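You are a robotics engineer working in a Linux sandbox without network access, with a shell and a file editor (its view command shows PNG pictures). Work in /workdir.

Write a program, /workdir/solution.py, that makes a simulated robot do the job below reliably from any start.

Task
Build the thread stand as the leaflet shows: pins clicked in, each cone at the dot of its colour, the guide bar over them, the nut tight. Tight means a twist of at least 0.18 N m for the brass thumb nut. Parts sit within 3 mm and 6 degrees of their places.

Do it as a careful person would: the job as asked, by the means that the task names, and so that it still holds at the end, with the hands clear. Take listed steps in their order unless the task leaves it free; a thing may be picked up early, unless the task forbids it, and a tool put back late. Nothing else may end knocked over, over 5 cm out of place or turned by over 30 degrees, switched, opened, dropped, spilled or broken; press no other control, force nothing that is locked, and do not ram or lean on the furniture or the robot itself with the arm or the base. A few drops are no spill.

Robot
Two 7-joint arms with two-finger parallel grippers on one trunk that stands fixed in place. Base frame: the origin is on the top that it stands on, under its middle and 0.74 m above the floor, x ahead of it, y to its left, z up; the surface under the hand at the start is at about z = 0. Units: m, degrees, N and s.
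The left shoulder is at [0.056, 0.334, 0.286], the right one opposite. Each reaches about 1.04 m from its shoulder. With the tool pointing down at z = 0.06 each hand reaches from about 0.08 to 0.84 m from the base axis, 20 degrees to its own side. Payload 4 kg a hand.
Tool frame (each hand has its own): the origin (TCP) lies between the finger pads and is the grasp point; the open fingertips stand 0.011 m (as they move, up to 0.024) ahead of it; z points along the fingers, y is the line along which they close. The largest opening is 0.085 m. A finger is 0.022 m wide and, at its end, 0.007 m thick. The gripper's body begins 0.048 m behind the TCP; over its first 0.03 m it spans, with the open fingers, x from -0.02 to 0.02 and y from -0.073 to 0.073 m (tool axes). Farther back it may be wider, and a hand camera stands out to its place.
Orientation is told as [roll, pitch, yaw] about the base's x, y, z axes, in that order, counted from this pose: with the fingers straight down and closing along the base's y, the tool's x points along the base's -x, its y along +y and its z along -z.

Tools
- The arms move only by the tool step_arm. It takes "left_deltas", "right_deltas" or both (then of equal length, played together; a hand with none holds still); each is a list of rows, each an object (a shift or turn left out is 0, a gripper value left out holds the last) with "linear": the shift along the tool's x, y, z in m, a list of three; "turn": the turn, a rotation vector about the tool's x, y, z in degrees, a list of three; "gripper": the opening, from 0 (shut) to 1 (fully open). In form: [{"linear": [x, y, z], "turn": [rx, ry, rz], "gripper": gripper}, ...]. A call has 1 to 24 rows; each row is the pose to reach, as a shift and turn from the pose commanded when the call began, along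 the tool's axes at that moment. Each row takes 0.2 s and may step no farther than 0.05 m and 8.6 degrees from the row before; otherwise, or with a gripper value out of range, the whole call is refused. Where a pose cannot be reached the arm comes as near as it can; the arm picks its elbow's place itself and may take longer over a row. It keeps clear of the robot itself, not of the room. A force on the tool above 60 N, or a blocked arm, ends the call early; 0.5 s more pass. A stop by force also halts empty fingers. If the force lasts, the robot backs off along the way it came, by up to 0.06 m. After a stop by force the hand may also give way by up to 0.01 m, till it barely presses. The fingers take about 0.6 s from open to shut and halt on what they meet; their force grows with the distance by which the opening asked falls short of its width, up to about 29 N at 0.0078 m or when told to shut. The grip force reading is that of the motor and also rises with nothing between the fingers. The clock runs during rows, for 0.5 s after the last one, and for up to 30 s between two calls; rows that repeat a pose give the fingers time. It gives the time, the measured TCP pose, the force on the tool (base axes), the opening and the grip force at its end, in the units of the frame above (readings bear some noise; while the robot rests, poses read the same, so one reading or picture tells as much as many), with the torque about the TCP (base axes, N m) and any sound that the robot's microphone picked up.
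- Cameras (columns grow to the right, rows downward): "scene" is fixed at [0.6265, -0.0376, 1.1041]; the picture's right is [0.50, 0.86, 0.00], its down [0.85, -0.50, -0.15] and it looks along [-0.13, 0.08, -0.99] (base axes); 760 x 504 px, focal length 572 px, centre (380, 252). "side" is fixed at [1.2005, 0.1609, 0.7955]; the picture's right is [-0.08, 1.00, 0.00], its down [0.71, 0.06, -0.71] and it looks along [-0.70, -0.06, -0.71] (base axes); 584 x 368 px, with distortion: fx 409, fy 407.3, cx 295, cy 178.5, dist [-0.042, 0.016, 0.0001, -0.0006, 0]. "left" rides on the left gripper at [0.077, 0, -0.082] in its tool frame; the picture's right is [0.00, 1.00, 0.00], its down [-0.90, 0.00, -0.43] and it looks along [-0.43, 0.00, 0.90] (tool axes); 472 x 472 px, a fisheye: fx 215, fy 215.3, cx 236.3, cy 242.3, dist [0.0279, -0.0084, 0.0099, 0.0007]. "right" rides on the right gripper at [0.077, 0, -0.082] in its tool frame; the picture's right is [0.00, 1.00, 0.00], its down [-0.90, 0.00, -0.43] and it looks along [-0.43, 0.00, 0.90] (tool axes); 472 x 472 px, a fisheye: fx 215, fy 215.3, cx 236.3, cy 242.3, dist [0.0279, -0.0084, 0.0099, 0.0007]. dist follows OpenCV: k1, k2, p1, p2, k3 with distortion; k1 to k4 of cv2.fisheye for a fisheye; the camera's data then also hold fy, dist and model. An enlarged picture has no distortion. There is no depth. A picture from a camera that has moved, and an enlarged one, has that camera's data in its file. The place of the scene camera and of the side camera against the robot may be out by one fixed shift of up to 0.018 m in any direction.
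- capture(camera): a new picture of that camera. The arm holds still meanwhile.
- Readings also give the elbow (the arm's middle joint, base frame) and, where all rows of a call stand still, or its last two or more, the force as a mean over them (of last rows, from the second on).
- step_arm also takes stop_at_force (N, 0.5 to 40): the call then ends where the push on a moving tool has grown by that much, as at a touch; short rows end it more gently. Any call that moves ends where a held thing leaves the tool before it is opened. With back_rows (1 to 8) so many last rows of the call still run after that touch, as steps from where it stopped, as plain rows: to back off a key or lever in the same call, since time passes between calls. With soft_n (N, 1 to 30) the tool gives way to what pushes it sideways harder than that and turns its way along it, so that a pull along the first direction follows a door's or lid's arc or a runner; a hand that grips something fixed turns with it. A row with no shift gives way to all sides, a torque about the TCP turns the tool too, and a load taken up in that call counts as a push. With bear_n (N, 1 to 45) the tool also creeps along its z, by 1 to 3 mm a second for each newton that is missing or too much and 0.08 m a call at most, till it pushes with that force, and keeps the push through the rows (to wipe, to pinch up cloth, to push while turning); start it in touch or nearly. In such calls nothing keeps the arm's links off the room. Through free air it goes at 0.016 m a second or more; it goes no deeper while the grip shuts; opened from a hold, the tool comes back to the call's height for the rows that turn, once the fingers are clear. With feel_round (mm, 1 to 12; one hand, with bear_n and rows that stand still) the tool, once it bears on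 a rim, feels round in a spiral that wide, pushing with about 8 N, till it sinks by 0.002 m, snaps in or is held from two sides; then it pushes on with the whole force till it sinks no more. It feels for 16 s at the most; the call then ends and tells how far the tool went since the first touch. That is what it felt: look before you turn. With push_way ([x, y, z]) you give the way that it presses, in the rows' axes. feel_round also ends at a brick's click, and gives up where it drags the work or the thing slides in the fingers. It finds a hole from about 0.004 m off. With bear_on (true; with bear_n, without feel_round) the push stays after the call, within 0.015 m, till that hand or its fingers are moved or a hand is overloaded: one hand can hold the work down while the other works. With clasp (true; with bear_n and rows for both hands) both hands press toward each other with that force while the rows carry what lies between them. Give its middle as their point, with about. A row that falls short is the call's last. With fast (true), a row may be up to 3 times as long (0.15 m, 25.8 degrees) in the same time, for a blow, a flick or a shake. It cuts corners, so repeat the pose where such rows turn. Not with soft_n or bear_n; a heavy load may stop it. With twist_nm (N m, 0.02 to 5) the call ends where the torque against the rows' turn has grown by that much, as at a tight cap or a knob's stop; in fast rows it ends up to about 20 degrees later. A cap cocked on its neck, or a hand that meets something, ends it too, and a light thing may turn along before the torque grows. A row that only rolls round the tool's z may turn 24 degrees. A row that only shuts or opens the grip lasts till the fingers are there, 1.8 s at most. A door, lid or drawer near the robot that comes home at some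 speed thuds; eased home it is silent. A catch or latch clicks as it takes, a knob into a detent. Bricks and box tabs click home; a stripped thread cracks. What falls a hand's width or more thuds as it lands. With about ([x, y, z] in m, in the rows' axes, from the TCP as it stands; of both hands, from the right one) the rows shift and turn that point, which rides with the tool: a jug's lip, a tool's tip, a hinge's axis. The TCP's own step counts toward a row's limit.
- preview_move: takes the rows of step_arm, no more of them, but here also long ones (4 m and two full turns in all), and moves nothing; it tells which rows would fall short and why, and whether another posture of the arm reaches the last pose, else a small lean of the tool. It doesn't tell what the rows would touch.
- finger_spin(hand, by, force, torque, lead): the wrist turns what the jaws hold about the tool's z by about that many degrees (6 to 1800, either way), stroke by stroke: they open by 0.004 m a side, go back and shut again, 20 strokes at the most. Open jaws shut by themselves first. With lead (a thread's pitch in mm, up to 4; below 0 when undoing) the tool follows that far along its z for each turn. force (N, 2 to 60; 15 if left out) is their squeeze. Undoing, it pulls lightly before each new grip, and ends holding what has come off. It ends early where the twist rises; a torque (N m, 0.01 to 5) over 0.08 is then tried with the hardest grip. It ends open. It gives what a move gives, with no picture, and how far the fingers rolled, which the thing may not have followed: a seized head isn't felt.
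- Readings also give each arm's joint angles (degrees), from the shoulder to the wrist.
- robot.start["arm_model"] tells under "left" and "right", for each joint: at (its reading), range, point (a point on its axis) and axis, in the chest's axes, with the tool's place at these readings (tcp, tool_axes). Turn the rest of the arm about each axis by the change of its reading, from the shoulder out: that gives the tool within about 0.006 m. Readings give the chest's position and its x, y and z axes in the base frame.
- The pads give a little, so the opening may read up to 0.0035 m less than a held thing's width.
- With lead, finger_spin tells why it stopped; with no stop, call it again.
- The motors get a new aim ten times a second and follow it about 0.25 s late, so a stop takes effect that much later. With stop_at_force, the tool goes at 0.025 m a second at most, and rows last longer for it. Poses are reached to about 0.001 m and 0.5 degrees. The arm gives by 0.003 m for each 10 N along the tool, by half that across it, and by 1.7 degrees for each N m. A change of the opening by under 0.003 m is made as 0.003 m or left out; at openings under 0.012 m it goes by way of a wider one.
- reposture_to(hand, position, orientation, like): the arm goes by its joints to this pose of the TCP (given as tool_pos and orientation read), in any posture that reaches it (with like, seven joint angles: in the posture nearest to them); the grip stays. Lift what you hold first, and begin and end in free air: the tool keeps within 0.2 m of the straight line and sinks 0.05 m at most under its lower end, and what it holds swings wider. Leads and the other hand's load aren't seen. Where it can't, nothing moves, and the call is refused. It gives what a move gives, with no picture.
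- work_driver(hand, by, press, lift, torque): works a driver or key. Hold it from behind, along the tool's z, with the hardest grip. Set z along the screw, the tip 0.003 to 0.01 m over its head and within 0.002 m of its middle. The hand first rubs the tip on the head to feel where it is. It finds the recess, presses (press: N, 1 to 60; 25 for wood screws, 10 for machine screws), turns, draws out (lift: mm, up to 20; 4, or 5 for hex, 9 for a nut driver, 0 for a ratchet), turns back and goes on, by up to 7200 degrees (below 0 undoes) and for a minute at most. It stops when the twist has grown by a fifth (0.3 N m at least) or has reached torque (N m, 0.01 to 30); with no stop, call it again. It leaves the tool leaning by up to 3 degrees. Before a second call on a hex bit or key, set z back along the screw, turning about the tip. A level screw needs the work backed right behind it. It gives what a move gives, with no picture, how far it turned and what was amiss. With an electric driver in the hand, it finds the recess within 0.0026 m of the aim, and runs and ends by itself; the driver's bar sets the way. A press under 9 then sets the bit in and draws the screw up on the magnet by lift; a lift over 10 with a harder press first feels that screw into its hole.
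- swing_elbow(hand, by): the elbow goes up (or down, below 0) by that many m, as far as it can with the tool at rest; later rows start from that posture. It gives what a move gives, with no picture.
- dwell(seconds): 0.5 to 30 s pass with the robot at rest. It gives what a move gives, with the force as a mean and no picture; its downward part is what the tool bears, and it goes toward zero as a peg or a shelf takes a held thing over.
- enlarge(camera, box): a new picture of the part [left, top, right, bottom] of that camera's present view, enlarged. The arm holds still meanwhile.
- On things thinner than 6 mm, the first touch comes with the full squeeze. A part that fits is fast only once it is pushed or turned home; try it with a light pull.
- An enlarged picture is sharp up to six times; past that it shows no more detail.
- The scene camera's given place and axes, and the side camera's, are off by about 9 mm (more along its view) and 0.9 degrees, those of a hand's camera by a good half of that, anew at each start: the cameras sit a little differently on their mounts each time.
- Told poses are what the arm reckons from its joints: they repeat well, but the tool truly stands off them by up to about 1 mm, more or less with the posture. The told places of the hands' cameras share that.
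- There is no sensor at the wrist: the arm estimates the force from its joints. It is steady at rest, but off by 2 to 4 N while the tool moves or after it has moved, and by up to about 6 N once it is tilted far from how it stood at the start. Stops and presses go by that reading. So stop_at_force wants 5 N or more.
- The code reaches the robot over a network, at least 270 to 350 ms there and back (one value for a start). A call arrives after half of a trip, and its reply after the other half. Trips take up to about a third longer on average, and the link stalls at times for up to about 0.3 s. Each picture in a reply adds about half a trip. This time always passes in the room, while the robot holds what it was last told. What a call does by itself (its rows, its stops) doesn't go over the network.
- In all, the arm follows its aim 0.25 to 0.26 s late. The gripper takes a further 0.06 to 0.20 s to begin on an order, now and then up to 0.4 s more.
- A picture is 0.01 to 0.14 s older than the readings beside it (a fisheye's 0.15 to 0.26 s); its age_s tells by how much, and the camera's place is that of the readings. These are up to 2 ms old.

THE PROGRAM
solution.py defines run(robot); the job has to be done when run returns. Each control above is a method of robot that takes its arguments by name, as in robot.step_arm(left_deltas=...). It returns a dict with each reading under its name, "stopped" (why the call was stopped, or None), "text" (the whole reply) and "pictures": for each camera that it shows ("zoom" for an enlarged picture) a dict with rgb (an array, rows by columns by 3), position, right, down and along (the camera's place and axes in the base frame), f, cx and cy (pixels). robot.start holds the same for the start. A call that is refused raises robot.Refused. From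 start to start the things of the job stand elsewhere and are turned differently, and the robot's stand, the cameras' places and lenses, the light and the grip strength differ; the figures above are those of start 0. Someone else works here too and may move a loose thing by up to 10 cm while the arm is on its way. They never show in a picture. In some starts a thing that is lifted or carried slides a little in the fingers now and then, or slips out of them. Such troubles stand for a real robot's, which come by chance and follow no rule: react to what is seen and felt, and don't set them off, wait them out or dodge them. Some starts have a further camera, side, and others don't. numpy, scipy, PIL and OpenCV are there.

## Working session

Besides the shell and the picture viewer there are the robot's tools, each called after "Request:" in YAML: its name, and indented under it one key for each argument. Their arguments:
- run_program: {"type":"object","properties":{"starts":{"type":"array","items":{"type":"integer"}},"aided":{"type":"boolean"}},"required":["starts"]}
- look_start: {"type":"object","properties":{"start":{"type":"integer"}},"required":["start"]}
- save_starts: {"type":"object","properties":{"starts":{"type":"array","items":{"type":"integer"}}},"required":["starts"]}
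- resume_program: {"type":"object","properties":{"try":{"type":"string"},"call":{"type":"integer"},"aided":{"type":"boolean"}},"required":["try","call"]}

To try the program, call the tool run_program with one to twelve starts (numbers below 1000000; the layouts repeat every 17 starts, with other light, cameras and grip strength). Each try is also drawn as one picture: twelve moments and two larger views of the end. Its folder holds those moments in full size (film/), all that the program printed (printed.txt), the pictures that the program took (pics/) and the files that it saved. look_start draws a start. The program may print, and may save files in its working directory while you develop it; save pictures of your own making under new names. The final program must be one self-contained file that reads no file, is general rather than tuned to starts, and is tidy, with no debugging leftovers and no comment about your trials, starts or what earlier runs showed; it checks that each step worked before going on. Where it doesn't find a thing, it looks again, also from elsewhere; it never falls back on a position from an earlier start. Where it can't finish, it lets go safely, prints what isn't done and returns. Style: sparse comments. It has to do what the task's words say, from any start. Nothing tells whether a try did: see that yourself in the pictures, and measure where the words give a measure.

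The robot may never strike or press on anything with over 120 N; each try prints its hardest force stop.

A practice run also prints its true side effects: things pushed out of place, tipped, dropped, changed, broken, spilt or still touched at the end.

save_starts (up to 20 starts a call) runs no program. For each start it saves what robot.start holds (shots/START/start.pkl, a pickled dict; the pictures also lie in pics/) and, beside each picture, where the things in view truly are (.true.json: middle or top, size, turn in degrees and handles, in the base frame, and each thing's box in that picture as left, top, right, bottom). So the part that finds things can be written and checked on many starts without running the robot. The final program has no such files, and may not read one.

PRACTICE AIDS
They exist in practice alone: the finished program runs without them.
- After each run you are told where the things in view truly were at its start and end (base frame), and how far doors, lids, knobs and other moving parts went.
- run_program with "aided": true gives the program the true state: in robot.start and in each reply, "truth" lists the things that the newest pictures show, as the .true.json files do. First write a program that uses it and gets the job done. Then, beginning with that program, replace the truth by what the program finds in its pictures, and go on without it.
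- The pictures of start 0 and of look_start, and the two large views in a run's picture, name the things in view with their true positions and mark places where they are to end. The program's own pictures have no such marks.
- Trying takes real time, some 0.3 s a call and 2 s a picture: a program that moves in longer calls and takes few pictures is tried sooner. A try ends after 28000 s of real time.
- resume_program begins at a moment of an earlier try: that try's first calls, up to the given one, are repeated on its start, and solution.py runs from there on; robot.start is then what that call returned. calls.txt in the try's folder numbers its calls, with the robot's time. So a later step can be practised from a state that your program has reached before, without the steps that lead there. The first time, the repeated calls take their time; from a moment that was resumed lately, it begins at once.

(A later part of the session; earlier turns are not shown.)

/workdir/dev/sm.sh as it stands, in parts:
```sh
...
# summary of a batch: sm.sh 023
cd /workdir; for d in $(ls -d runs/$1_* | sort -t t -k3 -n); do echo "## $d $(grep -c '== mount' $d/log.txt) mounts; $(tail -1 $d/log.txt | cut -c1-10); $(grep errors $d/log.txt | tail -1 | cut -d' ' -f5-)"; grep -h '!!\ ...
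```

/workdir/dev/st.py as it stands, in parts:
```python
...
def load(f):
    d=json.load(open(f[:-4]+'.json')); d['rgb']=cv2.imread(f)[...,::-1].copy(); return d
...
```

Request:
run_program:
  starts: [6,20,1,3,8,12]

```text
start 6: the program ran to its end; ended at 504 s after 233 calls; force stops 0; side effects: none; picture: runs/028_start6/film.png
truly, at the start (base frame, m): thread stand base middle [0.485, 0.149, 0.024], turned 129.0 degrees; cone holder middle [0.671, 0.247, 0.025], turned -25.0 degrees; red thread cone middle [0.777, 0.444, 0.053], turned 160.0 degrees; cone holder middle [0.618, 0.493, 0.025], turned 4.0 degrees; yellow thread cone middle [0.487, 0.403, 0.053], turned 73.0 degrees; cone holder middle [0.83, 0.332, 0.025], turned 12.0 degrees; blue thread cone middle [0.563, 0.267, 0.053], turned 61.0 degrees; square mast middle [0.356, -0.091, 0.127], turned 37.0 degrees; thread guide bar middle [0.259, 0.071, 0.019], turned 65.0 degrees; spool pin middle [0.239, -0.18, 0.051], turned 37.0 degrees; spool pin middle [0.276, -0.151, 0.051], turned 37.0 degrees; spool pin middle [0.314, -0.123, 0.051], turned 37.0 degrees; brass thumb nut middle [0.442, -0.01, 0.008], turned -6.0 degrees; thread stand leaflet middle [0.356, 0.523, 0.133], turned 47.0 degrees; pin block middle [0.299, -0.134, 0.013], turned 37.0 degrees; wooden rest middle [0.266, 0.068, 0.007], turned 65.0 degrees
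truly, at the end (base frame, m): thread stand base middle [0.485, 0.149, 0.024], turned 129.0 degrees; cone holder middle [0.451, 0.221, 0.045], turned 103.0 degrees; red thread cone middle [0.649, 0.39, 0.023], turned -146.0 degrees; cone holder middle [0.548, 0.099, 0.045], turned -94.0 degrees; yellow thread cone middle [0.487, 0.403, 0.053], turned 73.0 degrees; cone holder middle [0.499, 0.16, 0.045], turned 78.0 degrees; blue thread cone middle [0.563, 0.267, 0.053], turned 61.0 degrees; square mast middle [0.356, -0.091, 0.127], turned 37.0 degrees; thread guide bar middle [0.259, 0.071, 0.019], turned 65.0 degrees; spool pin middle [0.548, 0.1, 0.051], turned -48.0 degrees; spool pin middle [0.499, 0.16, 0.051], turned -91.0 degrees; spool pin middle [0.451, 0.221, 0.051], turned -172.0 degrees; brass thumb nut middle [0.442, -0.01, 0.008], turned -6.0 degrees; thread stand leaflet middle [0.356, 0.523, 0.133], turned 47.0 degrees
Trouble with the pin: the pin slipped out of the fingers.
Trouble with the cone holder: the cone holder slipped out of the fingers.
Trouble with the red cone: the red cone slipped out of the fingers.
Trouble with the red cone: the red cone is out of reach.
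Trouble with the red cone: the red cone is out of reach.
Trouble with the red cone: the red cone is out of reach.
Trouble with the red cone: the red cone is out of reach.
Trouble with the red cone: the red cone is out of reach.
Trouble with the red cone: the red cone is out of reach.
Trouble with the red cone: the red cone is out of reach.
Not finished: the red cone could not be fitted.
Not done: red cone, yellow cone, blue cone, mast, guide bar, nut

start 20: the program ran to its end; ended at 172 s after 77 calls; force stops 0; side effects: none; picture: runs/028_start20/film.png
truly, at the start (base frame, m): thread stand base middle [0.402, 0.132, 0.024], turned -108.0 degrees; cone holder middle [0.558, 0.017, 0.025], turned 90.0 degrees; red thread cone middle [0.65, 0.493, 0.053], turned -15.0 degrees; cone holder middle [0.491, 0.476, 0.025], turned 52.0 degrees; yellow thread cone middle [0.419, 0.39, 0.053], turned -100.0 degrees; cone holder middle [0.759, 0.406, 0.025], turned 77.0 degrees; blue thread cone middle [0.539, 0.3, 0.053], turned 125.0 degrees; square mast middle [0.319, -0.063, 0.127], turned 61.0 degrees; thread guide bar middle [0.137, -0.038, 0.019], turned 54.0 degrees; spool pin middle [0.248, -0.192, 0.051], turned 61.0 degrees; spool pin middle [0.271, -0.151, 0.051], turned 61.0 degrees; spool pin middle [0.294, -0.11, 0.051], turned 61.0 degrees; brass thumb nut middle [0.439, -0.047, 0.008], turned -108.0 degrees; black thread cone middle [0.612, 0.35, 0.053], turned 45.0 degrees; thread stand leaflet middle [0.292, 0.5, 0.133], turned 45.0 degrees; pin block middle [0.284, -0.126, 0.013], turned 61.0 degrees
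truly, at the end (base frame, m): thread stand base middle [0.402, 0.132, 0.024], turned -108.0 degrees; cone holder middle [0.558, 0.017, 0.025], turned 90.0 degrees; red thread cone middle [0.65, 0.493, 0.053], turned -15.0 degrees; cone holder middle [0.491, 0.476, 0.025], turned 52.0 degrees; yellow thread cone middle [0.419, 0.39, 0.053], turned -100.0 degrees; cone holder middle [0.759, 0.406, 0.025], turned 77.0 degrees; blue thread cone middle [0.539, 0.3, 0.053], turned 125.0 degrees; square mast middle [0.319, -0.063, 0.127], turned 61.0 degrees; thread guide bar middle [0.137, -0.038, 0.019], turned 54.0 degrees; spool pin middle [0.229, -0.228, 0.024], turned -143.0 degrees; spool pin middle [0.271, -0.151, 0.051], turned 61.0 degrees; spool pin middle [0.294, -0.11, 0.051], turned 61.0 degrees; brass thumb nut middle [0.439, -0.047, 0.008], turned -108.0 degrees; pin block middle [0.285, -0.126, 0.013], turned 61.0 degrees; wooden rest middle [0.143, -0.043, 0.007], turned 54.0 degrees
Trouble with the pin: the pin slipped out of the fingers.
Trouble with the pin: the left arm did not get there.
Trouble with the pin: the left arm did not get there.
Trouble with the pin: the left arm did not get there.
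Trouble with the pin: the left arm did not get there.
Trouble with the pin: the left arm did not get there.
Trouble with the pin: the left arm did not get there.
Trouble with the pin: the left arm did not get there.
Not finished: the pin could not be fitted.
Not done: pin, pin, pin, cone holder, cone holder, cone holder, red cone, yellow cone, blue cone, mast, guide bar, nut

start 1: the program ran to its end; ended at 438 s after 214 calls; force stops 0; side effects: none; picture: runs/028_start1/film.png
truly, at the start (base frame, m): thread stand base middle [0.389, 0.134, 0.024], turned 84.0 degrees; cone holder middle [0.463, 0.331, 0.025], turned 140.0 degrees; red thread cone middle [0.74, 0.349, 0.053], turned 170.0 degrees; cone holder middle [0.637, 0.154, 0.025], turned -40.0 degrees; yellow thread cone middle [0.518, 0.406, 0.053], turned 102.0 degrees; cone holder middle [0.766, 0.234, 0.025], turned -13.0 degrees; blue thread cone middle [0.552, 0.233, 0.053], turned 32.0 degrees; square mast middle [0.377, -0.115, 0.127], turned 49.0 degrees; thread guide bar middle [0.228, -0.069, 0.019], turned 63.0 degrees; spool pin middle [0.281, -0.226, 0.051], turned 49.0 degrees; spool pin middle [0.311, -0.191, 0.051], turned 49.0 degrees; spool pin middle [0.342, -0.155, 0.051], turned 49.0 degrees; brass thumb nut middle [0.45, -0.043, 0.008], turned 149.0 degrees; pin block middle [0.33, -0.169, 0.013], turned 49.0 degrees; wooden rest middle [0.235, -0.073, 0.007], turned 63.0 degrees; black thread cone middle [0.647, 0.315, 0.053], turned 45.0 degrees
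truly, at the end (base frame, m): thread stand base middle [0.389, 0.134, 0.024], turned 84.0 degrees; cone holder middle [0.399, 0.055, 0.045], turned -26.0 degrees; red thread cone middle [0.82, 0.313, 0.023], turned -97.0 degrees; cone holder middle [0.408, 0.132, 0.045], turned 45.0 degrees; yellow thread cone middle [0.518, 0.406, 0.053], turned 102.0 degrees; cone holder middle [0.416, 0.209, 0.045], turned -128.0 degrees; blue thread cone middle [0.552, 0.233, 0.053], turned 32.0 degrees; square mast middle [0.377, -0.115, 0.127], turned 49.0 degrees; thread guide bar middle [0.228, -0.069, 0.019], turned 63.0 degrees; spool pin middle [0.399, 0.055, 0.051], turned -40.0 degrees; spool pin middle [0.408, 0.132, 0.051], turned -136.0 degrees; spool pin middle [0.416, 0.209, 0.051], turned -137.0 degrees; brass thumb nut middle [0.45, -0.043, 0.008], turned 149.0 degrees; thread stand leaflet middle [0.391, 0.544, 0.133], turned 49.0 degrees
Trouble with the pin: the pin slipped out of the fingers.
Trouble with the cone holder: the cone holder slipped out of the fingers.
Trouble with the red cone: the red cone slipped out of the fingers.
Trouble with the red cone: the red cone is out of reach.
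Trouble with the red cone: the red cone is out of reach.
Trouble with the red cone: the red cone is out of reach.
Trouble with the red cone: the red cone is out of reach.
Trouble with the red cone: the red cone is out of reach.
Trouble with the red cone: the red cone is out of reach.
Trouble with the red cone: the red cone is out of reach.
Not finished: the red cone could not be fitted.
Not done: red cone, yellow cone, blue cone, mast, guide bar, nut

start 3: the program ran to its end; ended at 1393 s after 543 calls; force stops 0; side effects: none; picture: runs/028_start3/film.png
truly, at the start (base frame, m): thread stand base middle [0.402, 0.132, 0.024], turned -108.0 degrees; cone holder middle [0.558, 0.017, 0.025], turned 90.0 degrees; red thread cone middle [0.65, 0.493, 0.053], turned -15.0 degrees; cone holder middle [0.491, 0.476, 0.025], turned 52.0 degrees; yellow thread cone middle [0.419, 0.39, 0.053], turned -100.0 degrees; cone holder middle [0.759, 0.406, 0.025], turned 77.0 degrees; blue thread cone middle [0.539, 0.3, 0.053], turned 125.0 degrees; square mast middle [0.319, -0.063, 0.127], turned 61.0 degrees; thread guide bar middle [0.137, -0.038, 0.019], turned 54.0 degrees; spool pin middle [0.248, -0.192, 0.051], turned 61.0 degrees; spool pin middle [0.271, -0.151, 0.051], turned 61.0 degrees; spool pin middle [0.294, -0.11, 0.051], turned 61.0 degrees; brass thumb nut middle [0.439, -0.047, 0.008], turned -108.0 degrees; thread stand leaflet middle [0.292, 0.5, 0.133], turned 45.0 degrees; black thread cone middle [0.612, 0.35, 0.053], turned 45.0 degrees; pin block middle [0.284, -0.126, 0.013], turned 61.0 degrees
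truly, at the end (base frame, m): thread stand base middle [0.402, 0.132, 0.024], turned -108.0 degrees; cone holder middle [0.384, 0.139, 0.045], turned 1.0 degrees; red thread cone middle [0.408, 0.213, 0.078], turned 62.0 degrees; cone holder middle [0.407, 0.212, 0.045], turned 170.0 degrees; yellow thread cone middle [0.385, 0.138, 0.078], turned -148.0 degrees; cone holder middle [0.36, 0.064, 0.045], turned 170.0 degrees; blue thread cone middle [0.361, 0.065, 0.078], turned -23.0 degrees; square mast middle [0.33, -0.084, 0.127], turned 58.0 degrees; thread guide bar middle [0.137, -0.038, 0.019], turned 54.0 degrees; spool pin middle [0.407, 0.212, 0.051], turned 31.0 degrees; spool pin middle [0.384, 0.138, 0.051], turned 32.0 degrees; spool pin middle [0.36, 0.064, 0.051], turned 94.0 degrees; brass thumb nut middle [0.439, -0.047, 0.008], turned -108.0 degrees; thread stand leaflet middle [0.293, 0.5, 0.133], turned 46.0 degrees
Trouble with the pin: the pin slipped out of the fingers.
Trouble with the cone holder: the cone holder slipped out of the fingers.
Trouble with the cone holder: the left arm was stopped on its way.
Trouble with the cone holder: the seat of the cone holder is out of reach.
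Trouble with the cone holder: the left arm was stopped on its way.
Trouble with the cone holder: the seat of the cone holder is out of reach.
Trouble with the red cone: the red cone slipped out of the fingers.
Trouble with the mast: the mast is not in the block.
Trouble with the mast: the mast is nowhere to be seen.
Trouble with the mast: the mast is nowhere to be seen.
Trouble with the mast: the mast is nowhere to be seen.
Trouble with the mast: the mast is nowhere to be seen.
Trouble with the mast: the mast is nowhere to be seen.
Trouble with the mast: the mast is nowhere to be seen.
Trouble with the mast: the mast is nowhere to be seen.
Not finished: the mast could not be fitted.
Not done: mast, guide bar, nut

start 8: the program ran to its end; ended at 448 s after 232 calls; force stops 0; side effects: none; picture: runs/028_start8/film.png
truly, at the start (base frame, m): thread stand base middle [0.363, 0.103, 0.024], turned -45.0 degrees; cone holder middle [0.692, 0.162, 0.025], turned 7.0 degrees; red thread cone middle [0.72, 0.298, 0.053], turned 18.0 degrees; cone holder middle [0.39, 0.272, 0.025], turned 31.0 degrees; yellow thread cone middle [0.481, 0.219, 0.053], turned -100.0 degrees; cone holder middle [0.565, 0.375, 0.025], turned 65.0 degrees; blue thread cone middle [0.583, 0.147, 0.053], turned -139.0 degrees; square mast middle [0.372, -0.085, 0.127], turned 53.0 degrees; thread guide bar middle [0.148, -0.013, 0.019], turned 37.0 degrees; spool pin middle [0.284, -0.203, 0.051], turned 53.0 degrees; spool pin middle [0.312, -0.165, 0.051], turned 53.0 degrees; spool pin middle [0.34, -0.128, 0.051], turned 53.0 degrees; brass thumb nut middle [0.517, -0.015, 0.008], turned 26.0 degrees; black thread cone middle [0.612, 0.279, 0.053], turned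 45.0 degrees; pin block middle [0.329, -0.143, 0.013], turned 53.0 degrees; thread stand leaflet middle [0.368, 0.511, 0.133], turned 41.0 degrees
truly, at the end (base frame, m): thread stand base middle [0.363, 0.103, 0.024], turned -45.0 degrees; cone holder middle [0.349, 0.089, 0.045], turned -38.0 degrees; red thread cone middle [0.53, 0.201, 0.023], turned 146.0 degrees; cone holder middle [0.295, 0.146, 0.045], turned 125.0 degrees; yellow thread cone middle [0.48, 0.219, 0.053], turned -100.0 degrees; cone holder middle [0.404, 0.034, 0.045], turned -140.0 degrees; blue thread cone middle [0.583, 0.147, 0.053], turned -139.0 degrees; square mast middle [0.372, -0.085, 0.127], turned 53.0 degrees; thread guide bar middle [0.148, -0.013, 0.019], turned 37.0 degrees; spool pin middle [0.349, 0.089, 0.051], turned 159.0 degrees; spool pin middle [0.295, 0.145, 0.051], turned 68.0 degrees; spool pin middle [0.404, 0.034, 0.051], turned -25.0 degrees; brass thumb nut middle [0.517, -0.015, 0.008], turned 26.0 degrees; thread stand leaflet middle [0.368, 0.511, 0.133], turned 41.0 degrees
Trouble with the pin: the pin slipped out of the fingers.
Trouble with the pin: the pin is not in the block.
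Trouble with the cone holder: the cone holder slipped out of the fingers.
Trouble with the red cone: the red cone slipped out of the fingers.
Trouble with the red cone: the red cone is out of reach.
Trouble with the red cone: the red cone is out of reach.
Trouble with the red cone: the red cone is out of reach.
Trouble with the red cone: the red cone is out of reach.
Trouble with the red cone: the red cone is out of reach.
Trouble with the red cone: the red cone is out of reach.
Trouble with the red cone: the red cone is out of reach.
Not finished: the red cone could not be fitted.
Not done: red cone, yellow cone, blue cone, mast, guide bar, nut

start 12: the program ran to its end; ended at 184 s after 68 calls; force stops 0; side effects: none; picture: runs/028_start12/film.png
truly, at the start (base frame, m): thread stand base middle [0.399, 0.164, 0.024], turned 52.0 degrees; cone holder middle [0.564, 0.107, 0.025], turned -21.0 degrees; red thread cone middle [0.743, 0.487, 0.053], turned -156.0 degrees; cone holder middle [0.275, 0.307, 0.025], turned -48.0 degrees; yellow thread cone middle [0.459, 0.412, 0.053], turned -69.0 degrees; cone holder middle [0.682, 0.28, 0.025], turned -18.0 degrees; blue thread cone middle [0.631, 0.162, 0.053], turned 129.0 degrees; square mast middle [0.339, -0.098, 0.127], turned 34.0 degrees; thread guide bar middle [0.164, 0.059, 0.019], turned 47.0 degrees; spool pin middle [0.217, -0.18, 0.051], turned 34.0 degrees; spool pin middle [0.256, -0.154, 0.051], turned 34.0 degrees; spool pin middle [0.295, -0.127, 0.051], turned 34.0 degrees; brass thumb nut middle [0.516, 0.016, 0.008], turned 66.0 degrees; black thread cone middle [0.612, 0.35, 0.053], turned 45.0 degrees; thread stand leaflet middle [0.319, 0.564, 0.133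], turned 45.0 degrees; pin block middle [0.279, -0.138, 0.013], turned 34.0 degrees
truly, at the end (base frame, m): thread stand base middle [0.399, 0.164, 0.024], turned 52.0 degrees; cone holder middle [0.564, 0.107, 0.025], turned -21.0 degrees; red thread cone middle [0.743, 0.487, 0.053], turned -156.0 degrees; cone holder middle [0.275, 0.307, 0.025], turned -48.0 degrees; yellow thread cone middle [0.459, 0.412, 0.053], turned -69.0 degrees; cone holder middle [0.682, 0.28, 0.025], turned -18.0 degrees; blue thread cone middle [0.631, 0.162, 0.053], turned 129.0 degrees; square mast middle [0.339, -0.098, 0.127], turned 34.0 degrees; thread guide bar middle [0.164, 0.059, 0.019], turned 47.0 degrees; spool pin middle [0.373, 0.099, 0.065], turned 130.0 degrees; spool pin middle [0.256, -0.154, 0.051], turned 34.0 degrees; spool pin middle [0.295, -0.127, 0.051], turned 34.0 degrees; brass thumb nut middle [0.516, 0.016, 0.008], turned 66.0 degrees; thread stand leaflet middle [0.319, 0.564, 0.133], turned 45.0 degrees
Trouble with the pin: the pin slipped out of the fingers.
Trouble with the pin: the pin can't be made out in the hand.
Trouble with the pin: the seat of the pin is out of reach.
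Trouble with the pin: there is no room to put the pin down.
Trouble with the pin: the seat of the pin is out of reach.
Trouble with the pin: there is no room to put the pin down.
Trouble with the pin: the seat of the pin is out of reach.
Trouble with the pin: there is no room to put the pin down.
Not finished: the pin could not be fitted.
Not done: pin, pin, pin, cone holder, cone holder, cone holder, red cone, yellow cone, blue cone, mast, guide bar, nut
```

```bash
cd /workdir && python3 -c "
import json
for s in (3,20): print([t for t in json.load(open(f'shots/{s}/pics/000_scene.true.json'))['things'] if 'leaf' in t['name']])"; python3 dev/leaf.py 028; grep -n "== mount mast" -A22 runs/028_start3/log.txt | sed -E 's/ q( -?[0-9]+){7}//; s/  +/ /g' | cut -c1-150; grep -n "FORCED DROP cone holder" -A62 runs/028_start3/log.txt | sed -E 's/ q( -?[0-9]+){7}//; s/  +/ /g' | cut -c1-230
```

```text
[{'name': 'thread stand leaflet', 'centre': [0.292, 0.5, 0.133], 'size': [0.42, 0.193, 0.265], 'yaw': 45.0, 'tilt': 0, 'foot_top_z': [0.0, 0.265], 'box': [403, 0, 723, 200]}]
[{'name': 'thread stand leaflet', 'centre': [0.292, 0.5, 0.133], 'size': [0.42, 0.193, 0.265], 'yaw': 45.0, 'tilt': 0, 'foot_top_z': [0.0, 0.265], 'box': [426, 26, 625, 235]}]
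1 hand [(62, 119), (62, 117), (74, 120)] fore (261, 117) elbow (285, 198)
3 hand [(44, 119), (44, 117), (49, 120)] fore (259, 117) elbow (262, 229)
6 hand [(76, 131), (77, 129), (89, 132)] fore (249, 131) elbow (269, 132)
8 hand [(49, 150), (50, 148), (52, 151)] fore (270, 190) elbow (317, 216)
12 hand [(141, 7), (233, 23), (238, 25)] fore (334, 23) elbow (379, 7)
20 hand [(136, 7), (235, 25), (240, 27)] fore (346, 25) elbow (373, 7)
418:296 612s == mount mast
419-296 612s plan left [61. 0. 0.] hold [0. 0. 0.] [ 0. 0. 208.] [319.52 -62.52 4. ]
420- c 297 step_arm l 24 [0.329, -0.0345, 0.305] [0.1, -0.4, 102.6] F [-0.7, 0.6, -0.4] Tz 0.09 o 0.0364 0 ['stops so far: 2']
421- c 298 step_arm l 8 [0.3195, -0.0631, 0.2921] [0.0, -0.1, 61.0] F [0.7, 0.5, 0.7] Tz 0.25 o 0.0364 0 ['stops so far: 2']
422-299 621s refind pin block [ 5.86 -10.45 0. ] tilt 0 dz 0.0 sup 0.92 seen 0.73 
423-300 621s sight best_of mast [-1.76 -1.34 -0. ] [-0.1 -0.16 -0.12] sup 0.11 seen 0.55
424-300 621s !! TROUBLE in fetch the mast is not in the block
425-300 621s -> recover mast
426- c 301 step_arm l 2 [0.3195, -0.0631, 0.2923] [0.0, 0.0, 61.0] F [0.8, 0.5, 0.6] Tz 0.24 o 0.0364 0 ['stops so far: 2']
427- c 302 step_arm l 5 [0.3194, -0.0632, 0.3727] [0.0, 0.0, 61.0] F [-0.4, 0.7, 0.4] Tz 0.07 o 0.0364 0 ['stops so far: 2']
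428-302 626s -> seek mast 
429- c 303 step_arm l 12 [0.3215, -0.0639, 0.3846] [0.0, 22.0, 123.4] F [-0.3, 0.5, -0.5] Tz 0.05 o 0.0853 0 ['stops so far: 2']
430-304 629s finds best_of mast [0. 0. 0.] [0. 0. 0.] sup 0.0 seen 0.0
431-304 629s finds best_of mast [1.04 1.72 2. ] [-0.02 -0.01 -0. ] sup 0.32 seen 1.0
432-304 629s spot mast [403.54 21.83 20. ] tilt 0 dz 0.1 sup 1.0 seen 0.29 
433-304 629s spot mast lying nothing
434- c 305 step_arm l 24 [0.2202, -0.0214, 0.3638] [-0.1, 0.0, -26.3] F [0.2, 1.5, -0.5] Tz 0.04 o 0.0853 0 ['stops so far: 2']
435- c 306 swing_elb l 0 {'by': 0.3} [0.2195, -0.0208, 0.3636] [-0.1, 0.0, -26.3] F [0.0, 1.6, -0.1] Tz 0.0 o 0.0853 0 ['left hand out of reach, appro
436- c 307 step_arm l 1 [0.2196, -0.0208, 0.3636] [-0.1, 0.0, -26.3] F [0.0, 1.5, -0.1] Tz 0.01 o 0.0853 0 ['stops so far: 2']
437-308 643s finds best_of mast [0. 0. 0.] [0. 0. 0.] sup 0.0 seen 0.0
438-308 643s finds best_of mast [-1.13 1.97 -1.99] [-0.04 0.02 0. ] sup 0.32 seen 0.79
439-308 643s spot mast [314.23 -81.31 26. ] tilt 0 dz 0.1 sup 0.64 seen 0.79 
440-308 643s spot mast lying nothing
192:122 253s FORCED DROP cone holder [412. 302.31 175.33]
193-122 253s !! TROUBLE in bring the cone holder slipped out of the fingers
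194-122 253s -> recover cone holder
195- c 123 step_arm l 2 [0.4126, 0.3024, 0.1885] [0.0, -12.1, 129.0] F [0.7, 1.0, 0.1] Tz 0.01 o 0.0585 0 
196- c 124 step_arm l 5 [0.4124, 0.3024, 0.2692] [0.0, -12.0, 129.0] F [0.7, 1.8, -0.8] Tz 0.01 o 0.0585 0 
197-124 257s -> seek cone holder 
198- c 125 step_arm l 17 [0.4038, 0.2944, 0.3847] [-0.2, 21.9, -134.7] F [-0.4, 2.2, -0.3] Tz -0.19 o 0.0853 0 
199-126 261s finds best_of cone holder [-0.32 2.22 -3. ] [-0.01 0. -0. ] sup 0.03 seen 0.66
200-126 261s spot cone holder nothing
201-126 261s spot cone holder [451.88 312.25 26.14] tilt 106 dz 1.2 sup 0.88 seen 0.59 
202-126 261s at cone holder [451.88 312.25 26.14] 76 tilt 106
203-126 261s plan left [ 76. -31. 0.] hold [-180. 75. 0.] [-12.57 0. 31.36] [451.88 312.25 26.14]
204- c 127 step_arm l 24 [0.4441, 0.2796, 0.1094] [0.0, -30.7, 76.1] F [-0.9, 2.0, 1.8] Tz 0.07 o 0.0585 0 
205- c 128 step_arm l 1 [0.4442, 0.2797, 0.1097] [-0.1, -30.6, 76.3] F [-0.9, 2.0, 1.8] Tz 0.07 o 0.0585 0 
206-129 273s refind cone holder [-0.01 -0.7 0. ] tilt 106 dz -2.3 sup 0.9 seen 0.79 
207- c 130 step_arm l 1 [0.4429, 0.279, 0.095] [0.0, -30.7, 76.2] F [0.3, 1.1, 0.7] Tz -0.01 o 0.0585 0 
208- c 131 step_arm l 14 {'stop_at_force': 10} [0.4439, 0.2796, 0.0295] [-0.1, -30.7, 76.2] F [0.1, 1.5, 1.4] Tz 0.08 o 0.0585 0 
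209- c 132 step_arm l 2 [0.444, 0.2795, 0.0298] [-0.1, -30.6, 76.3] F [0.0, 1.3, 1.6] Tz 0.06 o 0.0335 28 
210- c 133 step_arm l 3 [0.4434, 0.279, 0.0596] [-0.1, -30.6, 76.3] F [0.3, 0.9, 0.4] Tz -0.21 o 0.0335 28 
211-134 282s gauge fit cone holder [ 0.1 -0.47 0.44] [-0.27 0.16 -0.34] sup 0.71 seen 0.58
212-134 282s gauge best_of cone holder [ 0.07 -0.4 -1.64] [-2.8 0.76 -0.26] sup 0.82 seen 0.57
213-134 282s -> put_down cone holder
214- c 135 step_arm l 24 [0.5818, 0.2328, 0.1801] [0.5, 43.0, -166.0] F [-2.1, 0.9, 0.8] Tz -0.05 o 0.0335 28 
215- c 136 step_arm l 13 [0.6282, 0.2138, 0.1801] [1.1, 68.6, -125.0] F [-0.8, 2.3, -2.9] Tz -0.32 o 0.0335 28 ['the left forearm leant on something, up to 20 N', 'stops so far: 1', 'stopped in row 8 (left hand): the arm was block
216-136 293s !! TROUBLE in put_down the left arm was stopped on its way
217-136 293s -> recover cone holder
218- c 137 step_arm l 4 [0.6282, 0.2142, 0.2599] [1.1, 68.4, -124.9] F [-0.1, 1.6, -0.4] Tz -0.34 o 0.0335 28 ['the left forearm leant on something, up to 5 N', 'stops so far: 1']
219-137 295s !! TROUBLE in bring the seat of the cone holder is out of reach
220-137 295s -> recover cone holder
221- c 138 step_arm l 4 [0.6287, 0.215, 0.3407] [1.3, 68.4, -124.8] F [0.4, 1.7, -0.4] Tz -0.35 o 0.0335 28 ['stops so far: 1']
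222-138 296s -> put_down cone holder
223- c 139 step_arm l 13 [0.6013, 0.1842, 0.2106] [1.4, 70.0, -121.7] F [-0.3, 2.8, -0.1] Tz -0.33 o 0.0335 28 ['the left forearm leant on something, up to 17 N', 'stops so far: 2', 'stopped in row 8 (left hand): the arm was block
224-139 299s !! TROUBLE in put_down the left arm was stopped on its way
225-139 299s -> recover cone holder
226- c 140 step_arm l 5 [0.602, 0.1845, 0.2915] [1.6, 69.9, -121.5] F [-1.4, 1.2, 0.5] Tz -0.23 o 0.0335 27 ['stops so far: 2']
227-140 300s !! TROUBLE in bring the seat of the cone holder is out of reach
228-140 300s -> recover cone holder
229- c 141 step_arm l 5 [0.6019, 0.1846, 0.3723] [1.6, 70.0, -121.6] F [0.2, 1.9, -0.8] Tz -0.29 o 0.0335 28 ['stops so far: 2']
230-141 302s -> put_down cone holder
231- c 142 step_arm l 14 [0.666, 0.2451, 0.0762] [1.4, 72.1, -118.8] F [-0.9, 1.7, 0.4] Tz -0.13 o 0.0335 28 ['the left forearm leant on something, up to 8 N', 'stops so far: 2']
232- c 143 swing_elb l 0 {'by': 0.3} [0.6662, 0.2454, 0.0767] [1.4, 72.1, -118.8] F [0.5, 1.9, -0.4] Tz -0.17 o 0.0335 28 ['left hand out of reach, approached as far as the arm can: row 1', 'stops so far: 2']
233- c 144 step_arm l 1 [0.6657, 0.2445, 0.0763] [1.3, 72.1, -118.9] F [-0.1, 2.1, 0.7] Tz -0.25 o 0.0335 28 ['stops so far: 2']
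234-145 312s gauge fit cone holder [ 0.07 0.01 -0.79] [-0.56 0.32 -0. ] sup 0.88 seen 0.55
235-145 312s gauge best_of cone holder [ 0.07 0. -0.79] [-0.57 0.32 -0. ] sup 0.87 seen 0.56
236- c 146 step_arm l 1 [0.6649, 0.2451, 0.0614] [1.3, 72.6, -118.3] F [0.0, 0.6, -0.8] Tz 0.1 o 0.0335 28 ['stops so far: 2']
237- c 147 step_arm l 6 {'stop_at_force': 8} [0.6652, 0.2451, 0.0383] [1.1, 72.7, -119.0] F [-0.3, 1.7, 0.6] Tz -0.11 o 0.0335 27 ['stops so far: 2']
238- c 148 step_arm l 9 {'stop_at_force': 6} [0.6653, 0.2449, 0.0321] [1.0, 73.0, -119.0] F [-0.3, 1.1, 4.5] Tz 0.12 o 0.0335 28 ['stops so far: 2']
239- c 149 step_arm l 2 [0.6654, 0.245, 0.0302] [1.0, 73.0, -119.0] F [-0.7, 1.5, 0.2] Tz 0.05 o 0.0585 0 ['stops so far: 2']
240- c 150 step_arm l 4 [0.6648, 0.245, 0.1082] [1.0, 72.8, -119.1] F [0.2, 2.0, 0.3] Tz -0.29 o 0.0585 0 ['stops so far: 2']
241- c 151 step_arm l 1 [0.666, 0.2449, 0.11] [1.0, 73.0, -119.0] F [0.0, 1.5, -0.1] Tz -0.35 o 0.0585 0 ['stops so far: 2']
242-151 324s plan left [60. 0. 0.] hold [0. 0. 0.] [ 0. 0. 38.] [671.78 256.08 0. ]
243- c 152 step_arm l 24 [0.6703, 0.2524, 0.2894] [0.3, 21.5, 113.2] F [-0.1, -0.1, -0.8] Tz 0.12 o 0.0585 0 ['stops so far: 2']
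244- c 153 step_arm l 14 [0.6711, 0.2565, 0.1175] [0.2, -0.1, 60.3] F [0.2, 0.6, 1.2] Tz 0.27 o 0.0585 0 ['stops so far: 2']
245- c 154 swing_elb l 0 {'by': 0.3} [0.6718, 0.2564, 0.1185] [0.1, -0.1, 60.3] F [0.1, 1.3, 0.1] Tz -0.02 o 0.0585 0 ['left hand out of reach, approached as far as the arm can: row 1', 'stops so far: 2']
246- c 155 step_arm l 1 [0.6717, 0.2564, 0.1182] [0.2, -0.1, 60.3] F [0.2, 1.3, 0.1] Tz -0.02 o 0.0585 0 ['stops so far: 2']
247-156 339s refind cone holder [0.42 0.6 0. ] tilt 0 dz -0.3 sup 0.87 seen 0.8 
248- c 157 step_arm l 1 [0.6723, 0.2561, 0.1024] [0.1, -0.1, 59.8] F [-0.8, 0.6, -0.6] Tz 0.23 o 0.0585 0 ['stops so far: 2']
249- c 158 step_arm l 13 {'stop_at_force': 10} [0.6726, 0.2562, 0.0372] [0.1, -0.1, 59.8] F [-0.6, 0.8, 1.1] Tz 0.08 o 0.0585 0 ['stops so far: 2']
250-159 344s fetch fit cone holder [ 0.21 0.34 -0.1 ] [ 0.39 -0.07 -0. ] sup 0.95 seen 0.78
251- c 160 step_arm l 2 [0.6726, 0.2563, 0.0372] [0.1, -0.1, 59.8] F [-0.9, 0.7, 1.0] Tz 0.08 o 0.0335 28 ['stops so far: 2']
252- c 161 step_arm l 3 [0.6718, 0.256, 0.0674] [0.1, -0.1, 59.8] F [-0.3, 1.1, -0.3] Tz 0.01 o 0.0335 27 ['stops so far: 2']
253- c 162 step_arm l 14 [0.4406, 0.22, 0.1727] [-0.3, 0.4, 12.0] F [-0.2, -0.3, -0.1] Tz 0.0 o 0.0335 28 ['stops so far: 2']
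254-163 352s gauge fit cone holder [ 0.15 -0.07 -0.4 ] [-0.09 0.19 -0. ] sup 0.87 seen 0.65
```

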